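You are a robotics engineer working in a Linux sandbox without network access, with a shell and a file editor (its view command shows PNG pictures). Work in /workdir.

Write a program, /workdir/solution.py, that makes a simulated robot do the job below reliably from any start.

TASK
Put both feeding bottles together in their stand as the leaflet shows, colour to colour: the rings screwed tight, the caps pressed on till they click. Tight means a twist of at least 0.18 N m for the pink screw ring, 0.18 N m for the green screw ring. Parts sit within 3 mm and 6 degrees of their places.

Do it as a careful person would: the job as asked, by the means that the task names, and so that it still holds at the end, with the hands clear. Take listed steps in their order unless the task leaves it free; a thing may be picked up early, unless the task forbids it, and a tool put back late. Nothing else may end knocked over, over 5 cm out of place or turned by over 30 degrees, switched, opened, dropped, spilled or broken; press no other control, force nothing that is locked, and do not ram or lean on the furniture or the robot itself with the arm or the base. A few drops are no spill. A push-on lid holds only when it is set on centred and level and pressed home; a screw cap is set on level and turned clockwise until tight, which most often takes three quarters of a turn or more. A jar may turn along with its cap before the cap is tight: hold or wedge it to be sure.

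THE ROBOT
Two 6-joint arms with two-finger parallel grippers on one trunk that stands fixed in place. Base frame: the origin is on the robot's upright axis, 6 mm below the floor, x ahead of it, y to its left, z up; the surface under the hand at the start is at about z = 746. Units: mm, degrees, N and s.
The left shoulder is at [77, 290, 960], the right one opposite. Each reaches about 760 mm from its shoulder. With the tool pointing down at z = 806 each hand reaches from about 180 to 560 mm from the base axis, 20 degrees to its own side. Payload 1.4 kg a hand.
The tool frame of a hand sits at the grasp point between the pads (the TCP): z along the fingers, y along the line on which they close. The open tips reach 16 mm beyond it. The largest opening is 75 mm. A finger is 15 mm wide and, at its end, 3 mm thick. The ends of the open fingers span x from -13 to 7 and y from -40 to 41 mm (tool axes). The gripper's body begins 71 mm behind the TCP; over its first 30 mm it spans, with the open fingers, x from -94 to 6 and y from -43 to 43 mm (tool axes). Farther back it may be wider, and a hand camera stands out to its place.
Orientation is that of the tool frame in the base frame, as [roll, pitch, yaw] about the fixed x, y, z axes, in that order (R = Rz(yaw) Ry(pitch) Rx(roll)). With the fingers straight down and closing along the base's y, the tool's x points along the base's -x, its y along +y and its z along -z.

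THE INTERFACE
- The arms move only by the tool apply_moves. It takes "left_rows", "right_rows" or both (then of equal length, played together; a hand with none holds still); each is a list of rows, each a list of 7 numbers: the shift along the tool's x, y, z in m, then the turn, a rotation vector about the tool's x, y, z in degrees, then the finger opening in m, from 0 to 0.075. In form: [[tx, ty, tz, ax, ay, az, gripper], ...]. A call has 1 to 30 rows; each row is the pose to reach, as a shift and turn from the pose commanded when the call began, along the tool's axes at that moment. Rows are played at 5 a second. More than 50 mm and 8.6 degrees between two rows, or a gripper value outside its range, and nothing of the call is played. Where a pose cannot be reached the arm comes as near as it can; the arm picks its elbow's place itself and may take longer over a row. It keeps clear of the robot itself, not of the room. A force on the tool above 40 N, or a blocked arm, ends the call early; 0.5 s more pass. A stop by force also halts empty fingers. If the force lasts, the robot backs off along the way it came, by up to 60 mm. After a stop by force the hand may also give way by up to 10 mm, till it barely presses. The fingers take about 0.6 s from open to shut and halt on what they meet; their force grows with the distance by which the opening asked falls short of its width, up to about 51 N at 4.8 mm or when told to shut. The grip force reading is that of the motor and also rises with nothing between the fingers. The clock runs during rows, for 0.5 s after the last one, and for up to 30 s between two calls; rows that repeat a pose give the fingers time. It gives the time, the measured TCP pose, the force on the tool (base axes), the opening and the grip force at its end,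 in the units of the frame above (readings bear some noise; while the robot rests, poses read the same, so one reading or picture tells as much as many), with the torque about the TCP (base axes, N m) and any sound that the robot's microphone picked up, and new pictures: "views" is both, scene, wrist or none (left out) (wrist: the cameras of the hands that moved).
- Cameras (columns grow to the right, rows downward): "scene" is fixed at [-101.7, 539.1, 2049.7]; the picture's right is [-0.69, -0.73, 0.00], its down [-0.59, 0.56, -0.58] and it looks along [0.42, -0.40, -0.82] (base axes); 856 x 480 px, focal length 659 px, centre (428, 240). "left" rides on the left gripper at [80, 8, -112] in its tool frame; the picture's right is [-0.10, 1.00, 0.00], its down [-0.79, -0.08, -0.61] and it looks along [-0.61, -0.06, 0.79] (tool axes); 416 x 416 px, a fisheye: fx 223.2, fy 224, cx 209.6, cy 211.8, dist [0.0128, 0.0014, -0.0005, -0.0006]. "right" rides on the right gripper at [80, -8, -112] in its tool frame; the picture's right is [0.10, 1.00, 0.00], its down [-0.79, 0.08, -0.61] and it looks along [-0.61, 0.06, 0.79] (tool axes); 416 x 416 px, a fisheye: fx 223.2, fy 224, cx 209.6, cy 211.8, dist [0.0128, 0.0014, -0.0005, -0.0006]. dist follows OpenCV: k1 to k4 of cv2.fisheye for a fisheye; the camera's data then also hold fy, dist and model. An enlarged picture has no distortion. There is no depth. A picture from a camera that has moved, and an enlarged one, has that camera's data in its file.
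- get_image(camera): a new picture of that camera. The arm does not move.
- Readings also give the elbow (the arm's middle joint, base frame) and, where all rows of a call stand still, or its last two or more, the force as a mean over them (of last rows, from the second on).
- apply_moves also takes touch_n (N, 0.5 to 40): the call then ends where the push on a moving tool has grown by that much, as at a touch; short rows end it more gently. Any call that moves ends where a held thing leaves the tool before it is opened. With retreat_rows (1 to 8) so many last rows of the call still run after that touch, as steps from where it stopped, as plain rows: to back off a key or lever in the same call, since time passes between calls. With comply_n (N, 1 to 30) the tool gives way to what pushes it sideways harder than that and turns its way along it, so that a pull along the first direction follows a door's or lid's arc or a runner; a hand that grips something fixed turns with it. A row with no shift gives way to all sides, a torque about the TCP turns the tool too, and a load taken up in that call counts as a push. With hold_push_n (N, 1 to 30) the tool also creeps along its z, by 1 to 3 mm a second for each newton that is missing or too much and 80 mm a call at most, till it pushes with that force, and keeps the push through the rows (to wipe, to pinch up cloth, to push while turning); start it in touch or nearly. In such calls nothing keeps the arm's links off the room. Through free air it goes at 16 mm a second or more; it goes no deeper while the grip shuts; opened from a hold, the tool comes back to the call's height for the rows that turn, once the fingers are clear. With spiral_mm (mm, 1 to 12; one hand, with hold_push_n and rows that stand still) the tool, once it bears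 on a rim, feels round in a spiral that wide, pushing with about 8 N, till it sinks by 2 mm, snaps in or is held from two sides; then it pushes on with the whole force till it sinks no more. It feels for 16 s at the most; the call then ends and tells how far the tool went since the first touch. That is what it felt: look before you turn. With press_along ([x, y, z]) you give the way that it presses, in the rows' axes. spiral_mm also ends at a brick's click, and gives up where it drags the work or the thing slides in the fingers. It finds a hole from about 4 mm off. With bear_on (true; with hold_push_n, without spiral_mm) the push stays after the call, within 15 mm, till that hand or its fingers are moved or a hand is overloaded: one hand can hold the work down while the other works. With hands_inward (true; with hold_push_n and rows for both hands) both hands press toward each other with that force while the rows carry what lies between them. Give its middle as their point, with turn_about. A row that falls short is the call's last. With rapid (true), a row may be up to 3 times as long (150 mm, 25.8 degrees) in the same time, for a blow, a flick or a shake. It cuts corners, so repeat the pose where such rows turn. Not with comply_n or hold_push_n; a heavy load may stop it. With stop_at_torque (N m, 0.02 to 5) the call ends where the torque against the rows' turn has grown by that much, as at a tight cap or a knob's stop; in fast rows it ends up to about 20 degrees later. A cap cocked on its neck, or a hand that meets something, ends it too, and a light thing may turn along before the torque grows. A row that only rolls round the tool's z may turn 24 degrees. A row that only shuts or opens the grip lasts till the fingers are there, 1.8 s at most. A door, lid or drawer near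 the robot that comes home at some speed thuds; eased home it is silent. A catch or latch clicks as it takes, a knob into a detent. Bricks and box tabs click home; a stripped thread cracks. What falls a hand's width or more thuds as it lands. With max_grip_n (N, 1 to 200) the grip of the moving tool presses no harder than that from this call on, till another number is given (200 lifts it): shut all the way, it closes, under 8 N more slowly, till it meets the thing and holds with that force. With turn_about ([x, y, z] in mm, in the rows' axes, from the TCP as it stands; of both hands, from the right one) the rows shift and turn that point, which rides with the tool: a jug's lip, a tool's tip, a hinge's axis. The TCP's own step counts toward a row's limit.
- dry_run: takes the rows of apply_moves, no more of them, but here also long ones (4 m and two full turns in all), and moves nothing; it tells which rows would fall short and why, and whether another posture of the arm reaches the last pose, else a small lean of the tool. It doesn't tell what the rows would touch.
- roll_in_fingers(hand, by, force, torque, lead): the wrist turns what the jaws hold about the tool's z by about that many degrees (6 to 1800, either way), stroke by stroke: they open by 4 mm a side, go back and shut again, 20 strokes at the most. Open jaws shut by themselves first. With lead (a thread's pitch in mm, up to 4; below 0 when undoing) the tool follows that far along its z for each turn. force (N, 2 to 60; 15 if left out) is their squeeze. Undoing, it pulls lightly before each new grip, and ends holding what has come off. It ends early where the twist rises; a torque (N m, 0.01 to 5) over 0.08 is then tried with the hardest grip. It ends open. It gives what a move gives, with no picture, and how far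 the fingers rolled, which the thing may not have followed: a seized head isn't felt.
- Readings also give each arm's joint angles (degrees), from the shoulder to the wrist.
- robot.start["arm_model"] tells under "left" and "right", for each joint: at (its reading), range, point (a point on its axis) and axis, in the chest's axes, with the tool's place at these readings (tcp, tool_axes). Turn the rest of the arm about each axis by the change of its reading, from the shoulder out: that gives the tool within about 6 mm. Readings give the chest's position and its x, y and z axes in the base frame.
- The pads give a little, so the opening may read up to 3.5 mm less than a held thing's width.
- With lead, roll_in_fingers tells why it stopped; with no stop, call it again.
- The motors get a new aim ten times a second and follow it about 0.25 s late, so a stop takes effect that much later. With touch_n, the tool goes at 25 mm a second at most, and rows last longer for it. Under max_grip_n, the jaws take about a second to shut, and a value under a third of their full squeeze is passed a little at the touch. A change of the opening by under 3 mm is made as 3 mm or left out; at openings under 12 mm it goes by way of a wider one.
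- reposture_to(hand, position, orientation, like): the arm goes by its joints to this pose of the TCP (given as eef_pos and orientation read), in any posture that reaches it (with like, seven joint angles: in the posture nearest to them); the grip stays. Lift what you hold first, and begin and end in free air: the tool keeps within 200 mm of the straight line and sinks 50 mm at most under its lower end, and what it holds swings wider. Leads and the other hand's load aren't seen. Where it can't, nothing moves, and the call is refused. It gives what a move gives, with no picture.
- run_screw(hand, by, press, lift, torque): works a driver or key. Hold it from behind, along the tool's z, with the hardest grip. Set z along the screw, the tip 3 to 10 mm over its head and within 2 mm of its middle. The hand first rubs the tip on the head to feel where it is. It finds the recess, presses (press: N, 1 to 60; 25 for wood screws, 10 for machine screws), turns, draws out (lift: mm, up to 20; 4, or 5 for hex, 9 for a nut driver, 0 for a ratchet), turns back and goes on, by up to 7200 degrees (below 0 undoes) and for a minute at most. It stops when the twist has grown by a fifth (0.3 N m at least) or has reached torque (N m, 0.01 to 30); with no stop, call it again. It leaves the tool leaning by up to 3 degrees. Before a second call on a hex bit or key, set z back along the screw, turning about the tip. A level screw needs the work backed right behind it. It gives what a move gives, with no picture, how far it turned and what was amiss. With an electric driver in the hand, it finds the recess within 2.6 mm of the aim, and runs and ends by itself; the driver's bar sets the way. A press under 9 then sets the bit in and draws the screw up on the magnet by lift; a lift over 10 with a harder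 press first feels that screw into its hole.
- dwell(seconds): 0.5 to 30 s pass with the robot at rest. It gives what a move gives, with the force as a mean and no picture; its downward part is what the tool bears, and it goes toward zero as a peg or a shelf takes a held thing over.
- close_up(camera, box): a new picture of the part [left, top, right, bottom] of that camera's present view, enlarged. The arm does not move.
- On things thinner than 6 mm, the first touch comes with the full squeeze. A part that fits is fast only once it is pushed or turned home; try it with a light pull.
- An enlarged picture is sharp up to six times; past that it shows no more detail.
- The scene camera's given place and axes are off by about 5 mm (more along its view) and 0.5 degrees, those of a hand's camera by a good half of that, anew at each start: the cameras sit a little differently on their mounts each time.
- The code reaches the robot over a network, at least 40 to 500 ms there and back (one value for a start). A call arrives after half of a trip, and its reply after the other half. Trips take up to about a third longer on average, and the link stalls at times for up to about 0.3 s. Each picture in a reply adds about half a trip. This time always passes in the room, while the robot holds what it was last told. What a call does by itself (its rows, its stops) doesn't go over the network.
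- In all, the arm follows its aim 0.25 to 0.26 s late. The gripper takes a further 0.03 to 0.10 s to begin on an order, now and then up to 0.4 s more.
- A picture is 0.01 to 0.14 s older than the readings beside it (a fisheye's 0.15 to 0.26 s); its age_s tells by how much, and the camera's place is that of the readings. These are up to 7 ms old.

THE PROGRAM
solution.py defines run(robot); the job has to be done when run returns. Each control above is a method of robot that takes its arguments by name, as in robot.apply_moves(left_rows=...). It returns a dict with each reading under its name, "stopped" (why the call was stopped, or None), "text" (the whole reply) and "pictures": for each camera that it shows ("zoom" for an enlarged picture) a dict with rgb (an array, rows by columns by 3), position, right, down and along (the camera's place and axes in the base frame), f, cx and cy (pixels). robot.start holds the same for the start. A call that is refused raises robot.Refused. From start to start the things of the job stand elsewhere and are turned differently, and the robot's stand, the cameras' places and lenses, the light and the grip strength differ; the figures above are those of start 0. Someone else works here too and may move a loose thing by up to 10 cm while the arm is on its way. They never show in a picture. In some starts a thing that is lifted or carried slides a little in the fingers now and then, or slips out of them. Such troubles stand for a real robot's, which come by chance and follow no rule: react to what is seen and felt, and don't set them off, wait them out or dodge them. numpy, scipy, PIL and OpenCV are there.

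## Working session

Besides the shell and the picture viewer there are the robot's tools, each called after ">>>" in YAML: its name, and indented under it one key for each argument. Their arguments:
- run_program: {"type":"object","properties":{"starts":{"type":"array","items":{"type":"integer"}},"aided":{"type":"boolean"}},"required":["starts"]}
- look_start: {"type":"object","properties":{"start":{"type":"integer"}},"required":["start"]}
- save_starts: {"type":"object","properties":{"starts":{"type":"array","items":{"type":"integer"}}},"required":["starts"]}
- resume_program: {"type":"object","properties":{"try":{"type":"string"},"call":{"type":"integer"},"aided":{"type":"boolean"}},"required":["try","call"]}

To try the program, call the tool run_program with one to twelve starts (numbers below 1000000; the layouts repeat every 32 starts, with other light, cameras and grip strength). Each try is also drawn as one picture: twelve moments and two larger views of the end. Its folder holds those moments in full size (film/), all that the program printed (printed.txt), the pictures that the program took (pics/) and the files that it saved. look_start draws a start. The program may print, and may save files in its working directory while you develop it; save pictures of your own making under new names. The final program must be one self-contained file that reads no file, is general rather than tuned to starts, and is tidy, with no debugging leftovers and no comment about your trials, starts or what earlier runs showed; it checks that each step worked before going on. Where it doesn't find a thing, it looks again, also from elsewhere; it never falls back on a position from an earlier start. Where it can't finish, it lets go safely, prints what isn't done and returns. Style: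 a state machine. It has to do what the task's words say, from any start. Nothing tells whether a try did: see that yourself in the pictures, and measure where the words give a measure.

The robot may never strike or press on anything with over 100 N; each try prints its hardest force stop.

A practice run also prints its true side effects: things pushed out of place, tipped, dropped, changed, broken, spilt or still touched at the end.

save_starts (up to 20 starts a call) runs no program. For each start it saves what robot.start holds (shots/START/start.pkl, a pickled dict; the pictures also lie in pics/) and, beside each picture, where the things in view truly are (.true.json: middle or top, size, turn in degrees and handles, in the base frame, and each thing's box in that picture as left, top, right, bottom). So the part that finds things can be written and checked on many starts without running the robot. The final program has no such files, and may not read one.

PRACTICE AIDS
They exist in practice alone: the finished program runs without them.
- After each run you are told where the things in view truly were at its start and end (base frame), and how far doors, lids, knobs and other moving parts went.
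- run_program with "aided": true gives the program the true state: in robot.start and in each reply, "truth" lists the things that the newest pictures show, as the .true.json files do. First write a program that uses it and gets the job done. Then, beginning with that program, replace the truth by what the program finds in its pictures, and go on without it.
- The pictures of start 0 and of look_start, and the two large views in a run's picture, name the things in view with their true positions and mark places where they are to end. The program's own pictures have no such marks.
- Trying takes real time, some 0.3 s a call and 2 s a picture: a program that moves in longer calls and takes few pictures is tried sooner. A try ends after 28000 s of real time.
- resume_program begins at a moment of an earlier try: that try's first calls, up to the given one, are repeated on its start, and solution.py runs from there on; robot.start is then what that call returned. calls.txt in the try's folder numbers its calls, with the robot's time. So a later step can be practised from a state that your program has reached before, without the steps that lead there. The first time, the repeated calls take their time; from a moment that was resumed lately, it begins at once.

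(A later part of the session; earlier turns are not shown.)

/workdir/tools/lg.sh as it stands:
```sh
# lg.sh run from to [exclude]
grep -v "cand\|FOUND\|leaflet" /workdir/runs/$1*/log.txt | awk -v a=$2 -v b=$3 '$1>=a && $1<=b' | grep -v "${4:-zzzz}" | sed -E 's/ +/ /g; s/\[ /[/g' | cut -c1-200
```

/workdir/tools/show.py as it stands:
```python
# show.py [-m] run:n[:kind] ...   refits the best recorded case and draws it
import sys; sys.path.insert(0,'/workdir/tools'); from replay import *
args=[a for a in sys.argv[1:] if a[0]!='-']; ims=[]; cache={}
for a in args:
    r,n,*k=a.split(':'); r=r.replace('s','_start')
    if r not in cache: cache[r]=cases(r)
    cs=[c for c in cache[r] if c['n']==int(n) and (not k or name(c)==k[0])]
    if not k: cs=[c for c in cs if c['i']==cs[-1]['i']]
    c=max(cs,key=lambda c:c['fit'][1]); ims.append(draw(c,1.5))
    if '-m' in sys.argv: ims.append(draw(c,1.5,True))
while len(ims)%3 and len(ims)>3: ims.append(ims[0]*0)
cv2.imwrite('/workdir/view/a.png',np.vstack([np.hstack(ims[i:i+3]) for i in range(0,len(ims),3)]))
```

View /workdir/view/a.png

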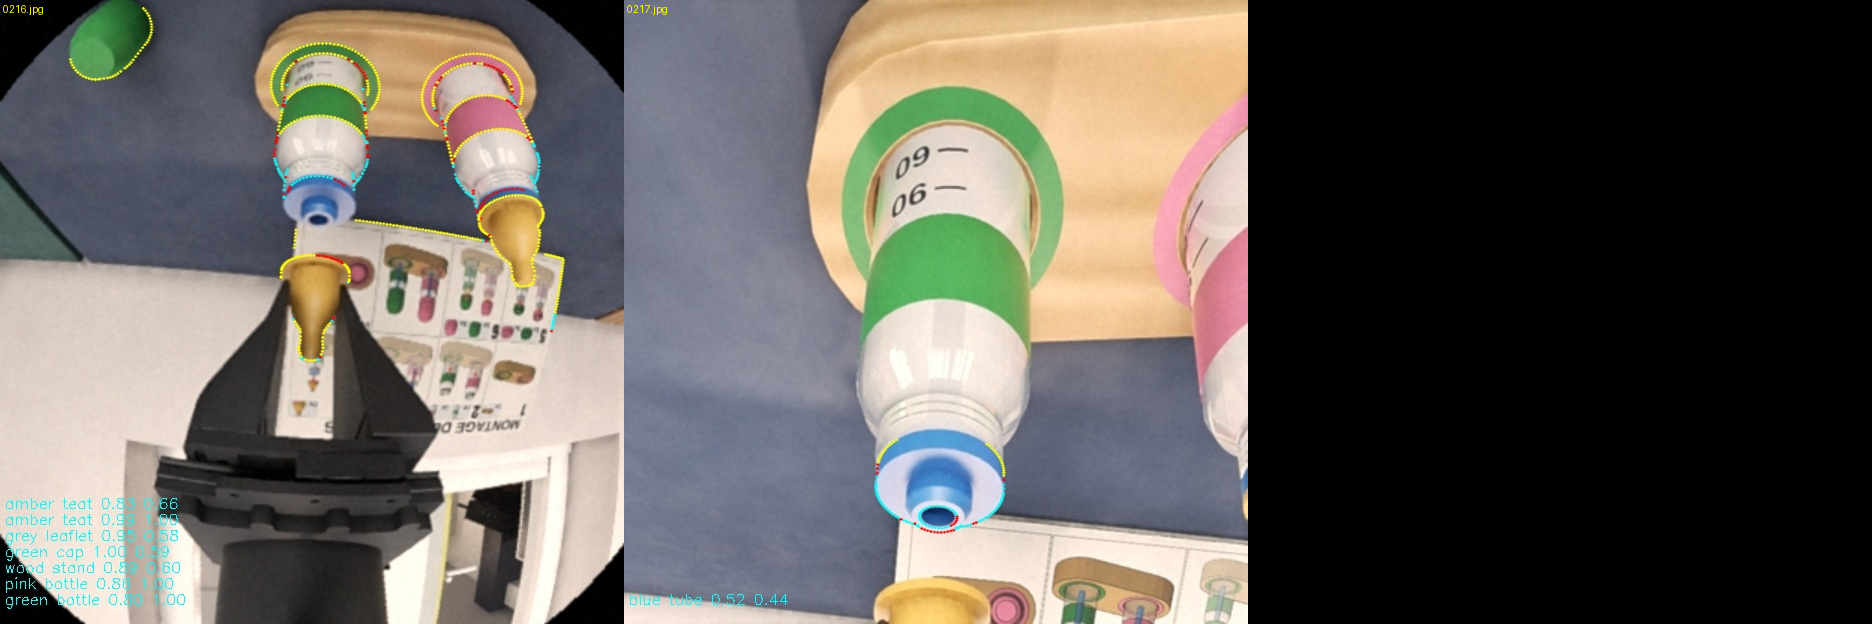

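```bash
cd /workdir && cat src/30_vision.py
```

```text
# ---------------------------------------------------------------- pictures

# Each colour is a stretch in the plane (log R/G, log B/G), measured from the colour of the table.
COLOURS = {
    "table": ((-0.03, 0.04), (0.02, -0.04)),
    "grey": ((0.08, -0.14), (0.17, -0.27)),
    "pink": ((0.34, -0.11), (1.50, 0.42)),
    "green": ((-0.16, -0.48), (-1.30, -1.20)),
    "blue": ((-0.25, 0.10), (-1.30, 0.70)),
    "amber": ((0.27, -0.62), (0.52, -1.50)),
    "wood": ((0.27, -0.43), (0.60, -0.88)),
}
TINT_RANGE, TINT_CELLS = 1.6, 256
import collections; TRACES = collections.deque(maxlen=1)  # DEBUG


def colour_tables():
    """For each colour, how surely a tint belongs to it."""
    axis = np.linspace(-TINT_RANGE, TINT_RANGE, TINT_CELLS)
    grid = np.stack(np.meshgrid(axis, axis, indexing="ij"), axis=-1)
    weights = {}
    for name, ends in COLOURS.items():
        start, way = np.array(ends[0]), np.subtract(ends[1], ends[0])
        share = np.clip((grid - start) @ way / (way @ way), 0, 1)
        weights[name] = np.exp(-norm(grid - start - share[..., None] * way, axis=-1) / 0.025)
    total = sum(weights.values())
    weights["amber"] += weights["wood"] / 2  # where it gleams, amber is as pale as wood
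    return {name: np.float32(weight / total) for name, weight in weights.items()}


COLOUR_TABLES = colour_tables()


def tints_of(rgb):
    logs = np.log(cv2.GaussianBlur(np.float32(rgb), (0, 0), 0.7) + 6)
    return np.dstack([logs[..., 0] - logs[..., 1], logs[..., 2] - logs[..., 1]])


def commonest_tint(rgb, pixels):
    tints = sample(tints_of(rgb), pixels)
    alike = norm(tints[:, None] - tints, axis=2) < 0.06
    return np.median(tints[alike[np.argmax(alike.sum(axis=1))]], axis=0)


def sample(image, pixels):
    flat = np.float32(pixels.reshape(pixels.shape[0], -1, 2))
    values = cv2.remap(image, flat, None, cv2.INTER_LINEAR, borderMode=cv2.BORDER_REPLICATE)
    return values.reshape(pixels.shape[:-1] + image.shape[2:])


class Picture:
    """A picture with its lens and the pose of its camera (x right, y down, z along the view)."""

    def __init__(self, shot, place, table_tint):
        self.rgb = np.float32(shot["rgb"])
        self.focal = np.array([shot["f"], shot.get("fy", shot["f"])])
        self.centre = np.array([shot["cx"], shot["cy"]]) - 0.5
        self.fisheye = shot.get("dist")
        self.place, self.table_tint = place, table_tint
        self._colours = {}

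    @cached_property
    def _cells(self):
        scaled = (tints_of(self.rgb) - self.table_tint + TINT_RANGE) / (2 * TINT_RANGE) * (TINT_CELLS - 1)
        return np.clip(scaled + 0.5, 0, TINT_CELLS - 1).astype(int)

    def colour(self, name):
        """How surely each pixel has that colour."""
        if name not in self._colours:
            self._colours[name] = COLOUR_TABLES[name][self._cells[..., 0], self._cells[..., 1]]
        return self._colours[name]

    def _bend(self, angle):
        k1, k2, k3, k4 = self.fisheye
        square = np.minimum(angle * angle, 2.5)
        return 1 + square * (k1 + square * (k2 + square * (k3 + square * k4)))

    def project(self, points):
        local = (points - self.place[:3, 3]) @ self.place[:3, :3]
        if self.fisheye is None:
            return local[..., :2] / np.maximum(local[..., 2:], 5.0) * self.focal + self.centre
        off_axis = np.hypot(local[..., :1], local[..., 1:2]) + 1e-9
        angle = np.arctan2(off_axis, local[..., 2:])
        return local[..., :2] * (angle * self._bend(angle) / off_axis) * self.focal + self.centre

    def rays(self, pixels):
        flat = (pixels - self.centre) / self.focal
        radius = norm(flat, axis=-1, keepdims=True) + 1e-9
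        angle = np.arctan(radius) if self.fisheye is None else radius / self._bend(radius / self._bend(radius))
        return np.concatenate([flat / radius * np.sin(angle), np.cos(angle)], axis=-1) @ self.place[:3, :3].T

    def on_level(self, pixels, height):
        """Where the rays through these pixels meet a level plane."""
        rays = self.rays(pixels)
        return self.place[:3, 3] + rays * (height - self.place[2, 3]) / np.minimum(rays[..., 2:], -1e-3)

    def scale(self, point):
        """Pixels per mm near a point."""
        local = (point - self.place[:3, 3]) @ self.place[:3, :3]
        return self.focal[0] / max(local[2] if self.fisheye is None else norm(local), 20)

    def shows(self, pixels):
        """Which pixels lie in the picture."""
        inside = ((pixels > 3) & (pixels < np.array(self.rgb.shape[1::-1]) - 4)).all(axis=-1)
        if self.fisheye is not None:
            inside &= norm((pixels - self.centre) / self.focal, axis=-1) < 1.06
        return inside

    def cover(self, pieces):
        """A mask of the pixels that these convex pieces cover."""
        mask = np.zeros(self.rgb.shape[:2], np.uint8)
        if ((pieces - self.place[:3, 3]) @ self.place[:3, 2]).min() > 5:
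            for piece in np.int32(np.clip(self.project(pieces), -8000, 8000) * 4):
                cv2.fillConvexPoly(mask, cv2.convexHull(piece), 1, shift=2)
        return mask


# ---------------------------------------------------------------- fitting a shape to a picture

# What an edge counts for that shows, but not by the part's colour.
UNCOLOURED = 0.7


@dataclass
class Fit:
    """A pose found in a picture.

    The weight is the inverse covariance of a step that nudges it. Of the coloured outline, the share
    seen was in view and the share support was found; detail also counts the edges without a colour.
    """
    pose: np.ndarray
    weight: np.ndarray
    support: float = 0.0
    detail: float = 0.0
    seen: float = 0.0

    @property
    def good(self):
        return self.support > 0.62 and self.seen > 0.15

    @property
    def merit(self):
        return (0.8 * self.support + 0.2 * self.detail) * min(1, self.seen + 0.3)


def trace(picture, frame, edges):
    """Points of an outline in the room and in the picture, with its normals in the picture."""
    points = apply(frame, edges.points)
    pixels = picture.project(points)
    along = picture.project(points + 0.1 * edges.tangents @ frame[:3, :3].T) - pixels
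    outward = picture.project(points + 0.1 * edges.outward @ frame[:3, :3].T) - pixels
    normals = unit(along[:, ::-1] * [1, -1])
    return points, pixels, normals * np.where((normals * outward).sum(axis=1) < 0, -1, 1)[:, None]


def best_slide(picture, pixels, normals, colours, reach, stride):
    """The shift in the picture that lays an outline best on the borders of its colours."""
    steps = np.arange(-np.ceil(reach / stride), np.ceil(reach / stride) + 1) * stride
    slides = np.stack(np.meshgrid(steps, steps), axis=-1).reshape(-1, 2)
    score = np.zeros(len(slides))
    for name in set(colours) - {"any"}:
        chosen = colours == name
        share = cv2.GaussianBlur(picture.colour(name), (0, 0), stride / 2)
        spots, across = pixels[chosen][:, None] + slides, stride * normals[chosen][:, None]
        score += np.maximum(sample(share, spots - across) - sample(share, spots + across), 0).sum(axis=0)
    return slides[np.argmax(score * (1 - 0.25 * (norm(slides, axis=1) / reach) ** 2))]


def find_edges(picture, pixels, normals, colours, reach):
    """How far along its normal each edge truly lies, and how surely it was found there."""
    offsets, found = np.zeros(len(pixels)), np.zeros(len(pixels), bool)
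    stride = max(1.0, reach / 10)
    steps = np.arange(-np.ceil(reach / stride) - 3, np.ceil(reach / stride) + 4) * stride
    for name in set(colours) - {"any"}:
        chosen = colours == name
        share = sample(picture.colour(name), pixels[chosen][:, None] + normals[chosen][:, None] * steps[:, None])
        means = (share[:, :-2] + share[:, 1:-1] + share[:, 2:]) / 3
        fall = means[:, :-4] - means[:, 4:]
        best = np.argmax(fall * np.exp(-0.3 * (steps[3:-3] / reach) ** 2), axis=1)
        offsets[chosen], found[chosen] = steps[3:-3][best], fall[np.arange(len(best)), best] > 0.4
    if reach < 4:
        offsets *= found
        steps = np.arange(-5, 5.1, 0.5)
        values = sample(picture.rgb, pixels[:, None] + normals[:, None] * (offsets[:, None] + steps)[..., None])
        slopes = gaussian_filter1d(values, 1.5, axis=1, order=1)
        hues = slopes - np.where(colours == "any", 0, 0.6)[:, None, None] * slopes.mean(axis=2, keepdims=True)
        strength = norm(hues, axis=2)
        best = 5 + np.argmax(strength[:, 5:-5], axis=1)
        before, peak, after = (strength[np.arange(len(best)), best + k] for k in (-1, 0, 1))
        offsets += steps[best] + np.clip(0.25 * (before - after) / (before - 2 * peak + after - 1e-9), -0.5, 0.5)
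        found = (peak >= np.maximum(before, after)) * np.where(found, peak > 1, UNCOLOURED * (peak > 3))
    return offsets, found


def edge_slopes(picture, frame, points, pixels, normals):
    """How each edge moves along its normal when the pose is nudged."""
    moves = np.stack([((picture.project(points + 0.05 * axis) - pixels) * normals).sum(axis=1) / 0.05 for axis in (X, Y, Z)], axis=1)
    return np.c_[moves, np.radians(np.cross(points - frame[:3, 3], moves))]


def fit_shape(picture, shape, colour, guess, doubt, hidden, blends):
    """Fits a shape near a guessed pose with that covariance.

    hidden(points) tells which points can't be seen, and blends(points) which show against the shape's own colour.
    """
    middle = apply(guess, shape.middle)
    scale = picture.scale(middle)

    def visible_edges(frame):
        edges = shape.outline(apply(inverse(frame), picture.place[:3, 3]), colour, max(1.0, 2.0 / scale))
        points = apply(frame, edges.points)
        shown, coloured = picture.shows(picture.project(points)) & ~hidden(points), (edges.colours != "any").sum()
        edges.colours = np.where(blends(points), "any", edges.colours)
        return edges.part(shown), (shown & (edges.colours != "any")).sum() / max(coloured, 1)

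    frame = guess
    edges, seen = visible_edges(frame)
    if len(edges.points) < 10:
        return Fit(guess, np.zeros((6, 6)))
    few = edges.part(slice(None, None, len(edges.points) // 80 + 1))
    points, pixels, normals = trace(picture, frame, few)
    slopes = edge_slopes(picture, frame, points, pixels, normals)
    reach = 2.8 * np.sqrt((slopes @ doubt * slopes).sum(axis=1).max())
    stride = max(2.0, 2.5 * scale, reach / 16)
    if reach > 3 * stride:
        slide = best_slide(picture, pixels, normals, few.colours, reach, stride)
        moves = (picture.project(middle + np.eye(3)) - picture.project(middle)).T @ lever(middle - guess[:3, 3])[:3]
        frame = nudged(guess, doubt @ moves.T @ np.linalg.solve(moves @ doubt @ moves.T + np.eye(2), slide))
        reach = 3 * stride
    reaches = [3.0, 3.0, 3.0]
    while reaches[0] < 0.8 * reach:
        reaches.insert(0, reaches[0] * 1.6)
    prior = np.diag(1 / np.r_[np.ones(6), 0.15, 0.4] ** 2)
    prior[:6, :6] = np.linalg.inv(doubt)
    for count, reach in enumerate(reaches):
        if count == len(reaches) - 2:
            edges, seen = visible_edges(frame)
        plain = edges.colours == "any"
        if (~plain).sum() < 10:
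            return Fit(guess, np.zeros((6, 6)))
        points, pixels, normals = trace(picture, frame, edges)
        offsets, found = find_edges(picture, pixels, normals, edges.colours, reach)
        slopes = np.c_[edge_slopes(picture, frame, points, pixels, normals), ~plain, plain]
        noise = max(reach / 3 - 0.5, 0.5) * np.sqrt(max(1, len(pixels) / 80)) * np.where(plain, 2, 1)
        step = np.zeros(8)
        for tolerance in (reach / 2, reach / 4, reach / 5):
            weights = found / (1 + ((offsets - slopes @ step) / tolerance) ** 2) ** 2 / noise ** 2
            weight = slopes.T @ (weights[:, None] * slopes)
            step = np.linalg.solve(weight + prior, slopes.T @ (weights * offsets) + prior @ np.r_[step_between(frame, guess), 0, 0])
        frame = nudged(frame, step)
    agree = found * (abs(offsets - slopes @ step) < max(0.9, 0.45 * scale))
    weight = weight[:6, :6] - weight[:6, 6:] @ np.linalg.solve((weight + prior)[6:, 6:], weight[6:, :6])
    TRACES.append((picture, pixels, agree))  # DEBUG
    return Fit(frame, weight, min(agree[~plain].mean(), 2 * (agree[~plain] == 1).mean()), (agree > 0).mean(), seen)
```

```bash
cd /workdir && cat src/20_shapes.py; cat tools/replay.py
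```

```text
# ---------------------------------------------------------------- shapes of the parts

PAINT, GLASS, HOLLOW = "paint", "glass", "hollow"


@dataclass
class Outline:
    """Points on the edges of a shape, the edges' directions, and the ways out of the shape."""
    points: np.ndarray
    tangents: np.ndarray
    outward: np.ndarray
    colours: np.ndarray

    def part(self, keep):
        return Outline(self.points[keep], self.tangents[keep], self.outward[keep], self.colours[keep])

    @staticmethod
    def joined(pieces):
        points, tangents, outward, colours = zip(*pieces)
        names = np.repeat(colours, [len(p) for p in points])
        return Outline(np.vstack(points), np.vstack(tangents), np.vstack(outward), names)


class Lathe:
    """A solid of revolution, given as corners (radius, height, kind of the face that follows)."""
    CELL, BORDER = 0.25, 20

    def __init__(self, *corners, rests):
        self.profile = np.array([c[:2] for c in corners], float)
        self.faces = [c[2] if len(c) > 2 else PAINT for c in corners[:-1]]
        self.rests = rests
        self.radius, self.height = self.profile.max(axis=0)
        self.middle = np.array([0, 0, self.height / 2])
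        self.size = np.hypot(self.radius, self.height / 2)
        rims = np.array([circle(r, z, 16) for r, z in self.profile])
        self.corners = rims.reshape(-1, 3)
        self.pieces = np.concatenate([rims[:-1], rims[1:]], axis=1)
        self.painted = self.pieces[np.array(self.faces) == PAINT]
        cells = np.int32(np.round((self.profile + [0, self.BORDER]) / self.CELL))
        section = cv2.fillPoly(np.zeros(cells.max(axis=0)[::-1] + int(self.BORDER / self.CELL), np.uint8), [cells], 1)
        self.distances = np.float32(self.CELL * (distance_transform_edt(1 - section) - distance_transform_edt(section)))

    def distance(self, points):
        """How far points lie outside the solid; below zero inside it."""
        spots = np.stack([points[..., 2] + self.BORDER, np.hypot(points[..., 0], points[..., 1])]) / self.CELL + 0.5
        row, column = (np.clip(spot, 0, count - 1) for spot, count in zip(spots, self.distances.shape))
        near = self.distances[row.astype(int), column.astype(int)]
        return np.copysign(np.hypot(near, self.CELL * np.hypot(spots[0] - row, spots[1] - column)), near)

    def radius_at(self, height):
        inside = self.distances[int(round((height + self.BORDER) / self.CELL))] < 0
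        return self.CELL * np.flatnonzero(inside).max()

    @cached_property
    def skin(self):
        """Points spread over the surface."""
        heights = np.linspace(0.5, self.height - 0.5, int(self.height / 11) + 2)
        return np.vstack([circle(self.radius_at(z), z, int(self.radius_at(z) / 4) + 2) for z in heights])

    def outline(self, eye, colour, spacing):
        """The edges that show from the point eye."""
        radii, heights = self.profile.T
        ways = unit(np.diff(self.profile, axis=0))
        normals = np.c_[ways[:, 1], -ways[:, 0]]
        distance, bearing = np.hypot(eye[0], eye[1]), np.arctan2(eye[1], eye[0])
        pieces = []

        def spun(vector, angles):
            vector = np.broadcast_to(vector, (len(angles), 2))
            return np.stack([vector[:, 0] * np.cos(angles), vector[:, 0] * np.sin(angles), vector[:, 1]], axis=1)

        def faces_eye(i, angles):
            return normals[i, 0] * (distance * np.cos(angles - bearing) - radii[i]) + normals[i, 1] * (eye[2] - heights[i]) > 0

        def gleams(i):
            return normals[i, 1] > 0.95 and 0 < eye[2] - heights[i] < 0.4 * distance

        for i in range(1, len(radii) - 1):
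            before, after = self.faces[i - 1], self.faces[i]
            angles = np.arange(0, 2 * np.pi, min(spacing / radii[i], 0.5))
            first, second = faces_eye(i - 1, angles), faces_eye(i, angles)
            if before == after == HOLLOW or ways[i] @ normals[i - 1] > 0.01:
                continue
            if after == HOLLOW:
                shown, outward, name = first, ways[i - 1], "any"
            elif before == HOLLOW:
                shown, outward, name = second, -ways[i], "any"
            elif before != after:
                shown, outward, name = first & second, ways[i - 1] if before == PAINT else -ways[i], colour
            else:
                shown, outward = first != second, normals[i - 1] + normals[i]
                name = colour if after == PAINT and not gleams(i) else "any"
            angles = angles[shown]
            pieces.append((spun(self.profile[i], angles), spun([1, 0], angles + np.pi / 2), spun(outward, angles), name))
        for i in np.flatnonzero(normals[:, 0] > 0.01):
            cosine = (radii[i] - normals[i, 1] * (eye[2] - heights[i]) / normals[i, 0]) / max(distance, 1e-6)
            for angle in bearing + np.arccos(cosine) * np.array([1, -1]) if abs(cosine) < 1 else ():
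                start, end = spun(self.profile[i:i + 2], [angle, angle])
                count = int(norm(np.cross(end - start, unit(eye - start))) / spacing)
                along, angles = start + np.outer((np.arange(count) + 0.5) / count, end - start), np.full(count, angle)
                pieces.append((along, spun(ways[i], angles), spun(normals[i], angles), colour if self.faces[i] == PAINT else "any"))
        edges = Outline.joined(pieces)
        steps = np.arange(1.5, max(self.height, 50), 2.0)[:, None] * unit(eye - edges.points)[:, None]
        covered = self.distance(edges.points[:, None] + steps).min(axis=1) < -0.4
        if GLASS not in self.faces:
            covered |= (self.distance(edges.points[:, None] - steps).min(axis=1) < -0.4) & (edges.colours != "any")
        return edges.part(~covered)


class Squashed:
    """A soft shape that the fingers have narrowed along its y axis."""

    def __init__(self, shape, share):
        self.shape, self.factors = shape, np.array([1, share, 1])
        self.middle, self.size = shape.middle, shape.size

    def outline(self, eye, colour, spacing):
        edges = self.shape.outline(eye / self.factors, colour, spacing)
        return Outline(edges.points * self.factors, edges.tangents * self.factors, edges.outward, edges.colours)


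class Convex:
    """The convex solid round some corners."""
    rests = (0,)

    def __init__(self, corners):
        self.corners = np.array(corners, float)
        self.hull = ConvexHull(self.corners)
        self.planes = np.unique(np.round(self.hull.equations, 4), axis=0)
        self.middle = (self.corners.min(axis=0) + self.corners.max(axis=0)) / 2
        self.size = norm(self.corners - self.middle, axis=1).max()
        self.pieces = self.painted = self.corners[None]

    def distance(self, points):
        return (points @ self.planes[:, :3].T + self.planes[:, 3]).max(axis=-1)

    def border(self, eye):
        """The ends of the edges that bound the solid as seen from the point eye."""
        facing = self.hull.equations @ np.r_[eye, 1] > 0
        return [self.corners[np.delete(self.hull.simplices[i], k)]
                for i in np.flatnonzero(facing) for k in range(3) if not facing[self.hull.neighbors[i, k]]]

    def outline(self, eye, colour, spacing):
        border, pieces = self.border(eye), []
        for start, end in border:
            count = int(norm(end - start) / spacing) + 1
            points = start + np.outer((np.arange(count) + 0.5) / count, end - start)
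            pieces.append((points, np.tile(unit(end - start), (count, 1)), unit(points - np.mean(border, axis=(0, 1))), colour))
        return Outline.joined(pieces)


class LeafletShape(Convex):
    """A board that leans back along its x axis. Only its lower part shows against the table."""
    HALF_WIDTH, DEPTH, TOP = 210, 193, np.array([142, 0, 265])

    def __init__(self):
        super().__init__([point + side * self.HALF_WIDTH * Y for point in (0 * X, self.DEPTH * X, self.TOP) for side in (1, -1)])

    def border(self, eye):
        left, right = self.HALF_WIDTH * Y, -self.HALF_WIDTH * Y
        return [(left, right), (left, left + 0.4 * self.TOP), (right, right + 0.4 * self.TOP)]


class StandShape(Convex):
    """The wooden stand: its x axis runs from the pink hole to the green one."""
    HOLES = {"pink": -52 * X, "green": 52 * X}
    MARK_RADII = (29.5, 37.0)
    RADIUS, HEIGHT = 47.0, 36.0

    def __init__(self):
        super().__init__(np.vstack([circle(self.RADIUS, z, 16) + hole for hole in self.HOLES.values() for z in (0, self.HEIGHT)]))

    def outline(self, eye, colour, spacing):
        pieces = []
        for (name, hole), (radius, way) in itertools.product(self.HOLES.items(), zip(self.MARK_RADII, (-1, 1))):
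            radial = circle(1, 0, max(12, int(6.3 * radius / spacing)))
            pieces.append((hole + radius * radial + self.HEIGHT * Z, np.cross(Z, radial), way * radial, name))
        return Outline.joined(pieces)


def box(*spans):
    return Convex(list(itertools.product(*spans)))


# The rests are the tilts of a part's axis at which it can stand or lie on the table.
SHAPES = {
    "stand": StandShape(),
    "leaflet": LeafletShape(),
    "block": box((-60, 60), (-28, 28), (0, 36)),
    "bottle": Lathe((0, 0, GLASS), (23.5, 0, GLASS), (26, 2.5, GLASS), (26.15, 60, PAINT), (26.15, 92, GLASS),
                    (26, 98, GLASS), (23.7, 104, GLASS), (17.5, 111, GLASS), (18, 114, GLASS), (18, 126, GLASS),
                    (15.8, 126, HOLLOW), (15.8, 110, HOLLOW), (0, 110), rests=(0, 90, 180)),
    "tube": Lathe((0, 0), (3.8, 0), (5, 2), (5, 80), (14.6, 92), (15, 98), (18, 98), (18, 104), (9.5, 104),
                  (9.2, 108.7), (7.5, 112), (5.3, 112, HOLLOW), (5.3, 106, HOLLOW), (0, 106), rests=(82.3,)),
    "teat": Lathe((0, 0), (18, 0), (18, 2.6), (13.7, 2.6), (13.2, 13.5), (12.6, 15.5), (10.5, 20.9), (5.9, 26.7),
                  (5.5, 30.6), (6, 34.9), (4.5, 38.8), (0, 40), rests=(0, 110.4)),
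    "ring": Lathe((19, 20.5, HOLLOW), (19, 0), (24.4, 0), (24.4, 16.2), (22, 16.2), (22, 21.8), (20.8, 23.5),
                  (14, 23.5, HOLLOW), (14, 20.5, HOLLOW), (19, 20.5), rests=(0, 90, 180)),
    "cap": Lathe((0, 0), (25, 0), (25, 28.4), (22.6, 40.3), (17.2, 48.9), (0, 50), rests=(0, 90, 101.4, 180)),
}


def resting(shape, tilt, bearing):
    """The pose of a shape that rests on the plane z = 0 with its middle over the origin."""
    frame = spin(Z, bearing) @ spin(Y, tilt)
    return shift(-np.r_[apply(frame, shape.middle)[:2], apply(frame, shape.corners)[:, 2].min()]) @ frame


import sys,os,glob,pickle,numpy as np,cv2
sys.path.insert(0,'/workdir/tools'); import lib
np.set_printoptions(suppress=True,precision=2,linewidth=200)
S=lib.load()
def cases(run):
    d=sorted(glob.glob(f'/workdir/runs/{run}*'))[0]; f=open(d+'/cases.pkl','rb'); out=[]
    while True:
        try: c=pickle.load(f)
        except Exception: break
        c['dir']=d; c['run']=run; out.append(c)
    return out
W=S.World([S.ArmModel(n) for n in S.SIDES]); _pic={}
def setup(c):
    for t,(p,s) in zip(W.things,c['things']): t.pose,t.state=p,s
    for a,(b,an,o) in zip(W.arms,c['arms']): a.base,a.angles,a.opening=b,an,o
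    key=(c['dir'],c['n'])
    if key not in _pic:
        _pic.clear(); shot=dict(c['shot'],rgb=cv2.imread(f"{c['dir']}/v/{c['n']:04d}.png")); _pic[key]=S.Picture(shot,c['place'],c['tint'])
    _pic[key].place=c['place']
    return _pic[key],W.things[c['i']]
def refit(c,guess=None):
    p,t=setup(c); shape=S.Squashed(t.shape,c['share']) if c['share'] else t.shape
    S.TRACES.clear()
    E=S.Eyes.__new__(S.Eyes); E.world=W; p.eye=p.place[:3,3]
    for a in W.arms: a.tool=a.base@S.tool_frame(a.angles)
    p.arm=min(W.arms,key=lambda a:S.norm(S.apply(a.tool,[80,0,-112])-p.eye))
    return E.fit(p,t,c['guess'] if guess is None else guess,c['doubt'],shape)
def draw(c,k=2,mask=False):
    f=refit(c); p,t=setup(c)
    im=np.uint8(p.rgb[...,::-1]) if not mask else np.uint8(np.dstack([p.colour('table'),p.colour(t.colour),p.colour('wood')])*200)
    im=cv2.resize(im,None,fx=k,fy=k)
    if S.TRACES:
        _,px,ok=S.TRACES[0]
        for u,a in zip(px,ok): cv2.circle(im,tuple(np.int32(((u+.5)*k-.5)*16)),14,(0,255,255) if a==1 else (255,255,0) if a else (0,0,255),-1,16,4)
    cv2.putText(im,f"{c['run']}/{c['n']} {t} {f.support:.2f} {f.seen:.2f}",(4,20),0,.55,(255,255,0),2)
    return im
def name(c): return W.things[c['i']].kind
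if __name__=='__main__':
    import collections
    st=collections.defaultdict(dict)
    for run in [os.path.basename(d) for r in sys.argv[1:] for d in sorted(glob.glob(f'/workdir/runs/{r}*'))]:
        for c in cases(run):
            why=[w for w in c['why'] if w not in('fits',)][0]
            if ('dist' in c['shot'] and why!='find_in_hand') or why=='_fit_new': continue
            f=refit(c); d=st[name(c),why]; key=f"{run.replace('_start','s')}:{c['n']}"
            if key not in d or f.support>d[key][0]: d[key]=(f.support,c['fit'][1],f.seen)
    for k,v in sorted(st.items()): print(k,len(v),f'mean {np.mean([x[0] for x in v.values()]):.3f} was {np.mean([x[1] for x in v.values()]):.3f}',*[f'{n} {x[1]:.2f}>{x[0]:.2f}({x[2]:.1f})' for n,x in sorted(v.items(),key=lambda e:e[1])[:4]])
```

```bash
cd /workdir && export OMP_NUM_THREADS=1 OPENBLAS_NUM_THREADS=1; for s in 1 3 5 6 8 9 10 12; do echo "== $s"; grep -h "PRINT\|LOST\|!!\|SEARCH\|False" runs/030_start$s/log.txt | sed -E 's/ +/ /g' | cut -c1-130 | head -24; done
```

```text
== 1
465 !! apply_moves ['heard: snap']
497 !! apply_moves ['heard: snap']
506 PRINT Both bottles are put together in their stand.
== 3
217 LOST blue tube
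217 PRINT carry: the amber teat or its place has shifted
226 SEARCH
229 find_at False blue tube ['0.43 0.25', '0.43 0.24'] [-0. 0.2 1.8 0. 0. -0. ]
230 find_at False blue tube ['0.42 0.25', '0.43 0.24'] [0. 0. 0. 0. 0. 0.]
230 SEARCH
247 LOST blue tube
247 PRINT carry: the amber teat or its place has shifted
256 SEARCH
258 SEARCH
261 SEARCH
264 SEARCH
279 LOST blue tube
279 PRINT carry: the amber teat or its place has shifted
288 SEARCH
302 LOST blue tube
302 PRINT carry: the amber teat or its place has shifted
310 SEARCH
313 find_at False blue tube ['0.43 0.34', '0.45 0.34'] [0.2 0.3 1.3 0. 0. 0. ]
314 find_at False blue tube ['0.37 0.35', '0.42 0.32'] [0. 0. 0. 0. 0. 0.]
314 SEARCH
330 LOST blue tube
330 PRINT carry: the amber teat or its place has shifted
338 PRINT Not done: the tube step of the green bottle, the teat step of the green bottle, the ring step of the pink bottle, the ri
== 5
274 LOST pink ring
274 PRINT pick: the pink ring is not between the fingers
275 SEARCH
286 LOST pink ring
286 PRINT pick: the pink ring is not between the fingers
287 SEARCH
434 !! apply_moves ['heard: snap']
463 !! apply_moves ['heard: snap']
472 PRINT Both bottles are put together in their stand.
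== 6
518 !! apply_moves ['heard: snap']
544 !! apply_moves ['heard: snap']
554 PRINT Both bottles are put together in their stand.
== 8
31 SEARCH
33 SEARCH
35 SEARCH
144 find_at False blue tube ['0.90 0.13', '0.90 0.13'] [ 0.7 -0.6 9.3 0.3 0.8 21.3]
144 LOST blue tube
144 PRINT check: the blue tube does not sit in its place
144 SEARCH
146 SEARCH
148 SEARCH
333 !! apply_moves ['stopped in row 6 (left hand): the held thing left the tool; the commanded pose is now the measured one']
333 PRINT lift: stopped in row 6 (left hand): the held thing left the tool; the commanded pose is now the measured one
337 LOST wood stand
348 !! apply_moves ['stopped in row 8 (right hand): the held thing left the tool; the commanded pose is now the measured one']
348 PRINT clamp: stopped in row 8 (right hand): the held thing left the tool; the commanded pose is now the measured one
566 !! apply_moves ['heard: snap']
597 !! apply_moves ['heard: snap']
606 PRINT Both bottles are put together in their stand.
== 9
31 SEARCH
558 !! apply_moves ['heard: snap']
593 !! apply_moves ['heard: snap']
602 PRINT Both bottles are put together in their stand.
== 10
146 LOST amber teat
382 LOST green ring
382 PRINT pick: the green ring is not between the fingers
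383 SEARCH
387 LOST amber teat
388 find_at False amber teat ['0.33 0.85', '0.41 0.68'] [ 0. -0. 0. 0. 0. 0.]
389 find_at False amber teat ['0.33 0.85', '0.43 0.69'] [0. 0. 0. 0. 0. 0.]
390 SEARCH
393 SEARCH
553 !! apply_moves ['heard: snap']
611 !! apply_moves ['heard: snap']
620 PRINT Both bottles are put together in their stand.
== 12
129 find_at False blue tube ['0.92 0.15', '0.89 0.15'] [-0. -0.3 8.9 1. 0.8 29.1]
129 LOST blue tube
129 PRINT check: the blue tube does not sit in its place
129 SEARCH
132 SEARCH
394 PRINT clamp: there is no free way for the left arm
479 !! apply_moves ['heard: snap']
509 !! apply_moves ['heard: snap']
518 PRINT Both bottles are put together in their stand.
```

```bash
cd /workdir && export OMP_NUM_THREADS=1 OPENBLAS_NUM_THREADS=1; python3 tools/show.py 030s5:274:ring 030s5:286:ring 030s10:382:ring 030s10:387:teat 030s8:144:tube 030s12:129:tube; bash tools/lg.sh 030_start10 378 397 'settle\|line'; bash tools/lg.sh 030_start8 136 152
```

```text
379 saw r grey block 0.93 0.86 s16 [628.2 221.5 754.4] err [0.2 -0.5 -0.6] tilt 0/0
382 miss green ring 0.15 0.96
382 LOST green ring
382 PRINT pick: the green ring is not between the fingers
382 RECOVER
383 CHOOSE
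383 SEARCH
385 miss pink bottle 0.61 0.75
385 miss amber teat 0.43 0.78
386 saw r pink bottle 0.68 0.77 s1 [519.4 -162. 807.4] err [1.4 -1. -0.6] tilt 0/0
387 miss amber teat 0.33 0.85
387 LOST amber teat
388 find_at False amber teat ['0.33 0.85', '0.41 0.68'] [0. -0. 0. 0. 0. 0.]
389 find_at False amber teat ['0.33 0.85', '0.43 0.69'] [0. 0. 0. 0. 0. 0.]
390 saw r green ring 0.76 0.74 s0 [588.5 -82.5 874. ] err [2.5 -0.5 -1. ] tilt 2/0
390 find_at True green ring ['0.76 0.74', '0.78 0.74'] [-3. 1.1 -0.6 1.7 -0.1 -0.1]
390 CHOOSE
390 SEARCH
393 CHOOSE
393 SEARCH
397 saw r amber teat 0.90 0.21 s0 [586.1 -83.1 895.8] err [0.1 -1.1 -1.2] tilt 0/0
397 find_at True amber teat ['0.90 0.21', '0.88 0.23'] [-0.3 -0.3 -0.4 -0.1 0. 0. ]
397 CHOOSE
397 PICK right green ring to green bottle cost 9 alpha 40 h 12 [16. 51. -32. -45. 32. 46.] turned 100 proud 4.6
137 settle [0.2 -0.9 9.4 -0.5 -0.4 0.2] -> [-0.2 -0.4 -0.1 0.2 0.4 0.4] 2
137 LOWER
139 settle [-0.2 -0.4 10.9 0.2 0.4 0.4] -> [0.9 -1.3 -0.7 0.3 0.8 1.2] 2
141 settle [0.9 -1.3 2.3 0.3 0.8 1.2] -> [0.7 -1. 1.5 0.2 0.9 1.3] 2
141 RELEASE
143 line [-0.5 0.1 -1.8 0. -0. -0. ] F [0.3 -0.4 -4.7] 64.0
143 CHECK
144 saw l pink bottle 0.93 1.00 s1 [382.4 -3.3 812.9] err [-0.6 -0.3 -0.1] tilt 0/0
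144 find_at False blue tube ['0.90 0.13', '0.90 0.13'] [0.7 -0.6 9.3 0.3 0.8 21.3]
144 LOST blue tube
144 PRINT check: the blue tube does not sit in its place
144 RECOVER
144 CHOOSE
144 SEARCH
146 CHOOSE
146 SEARCH
148 CHOOSE
148 SEARCH
150 miss amber teat 0.00 0.63
151 saw l blue tube 0.89 0.21 s0 [381.2 -2.5 834.5] err [-1.8 0.5 0.5] tilt 1/0
151 find_at True blue tube ['0.89 0.21', '0.87 0.20'] [-1. 0.1 0.5 0.6 0.2 -0. ]
151 CHOOSE
151 PICK left amber teat to pink bottle cost 2 alpha 20 h 16 [11. 54. -13. -56. 12. 37.] 
```

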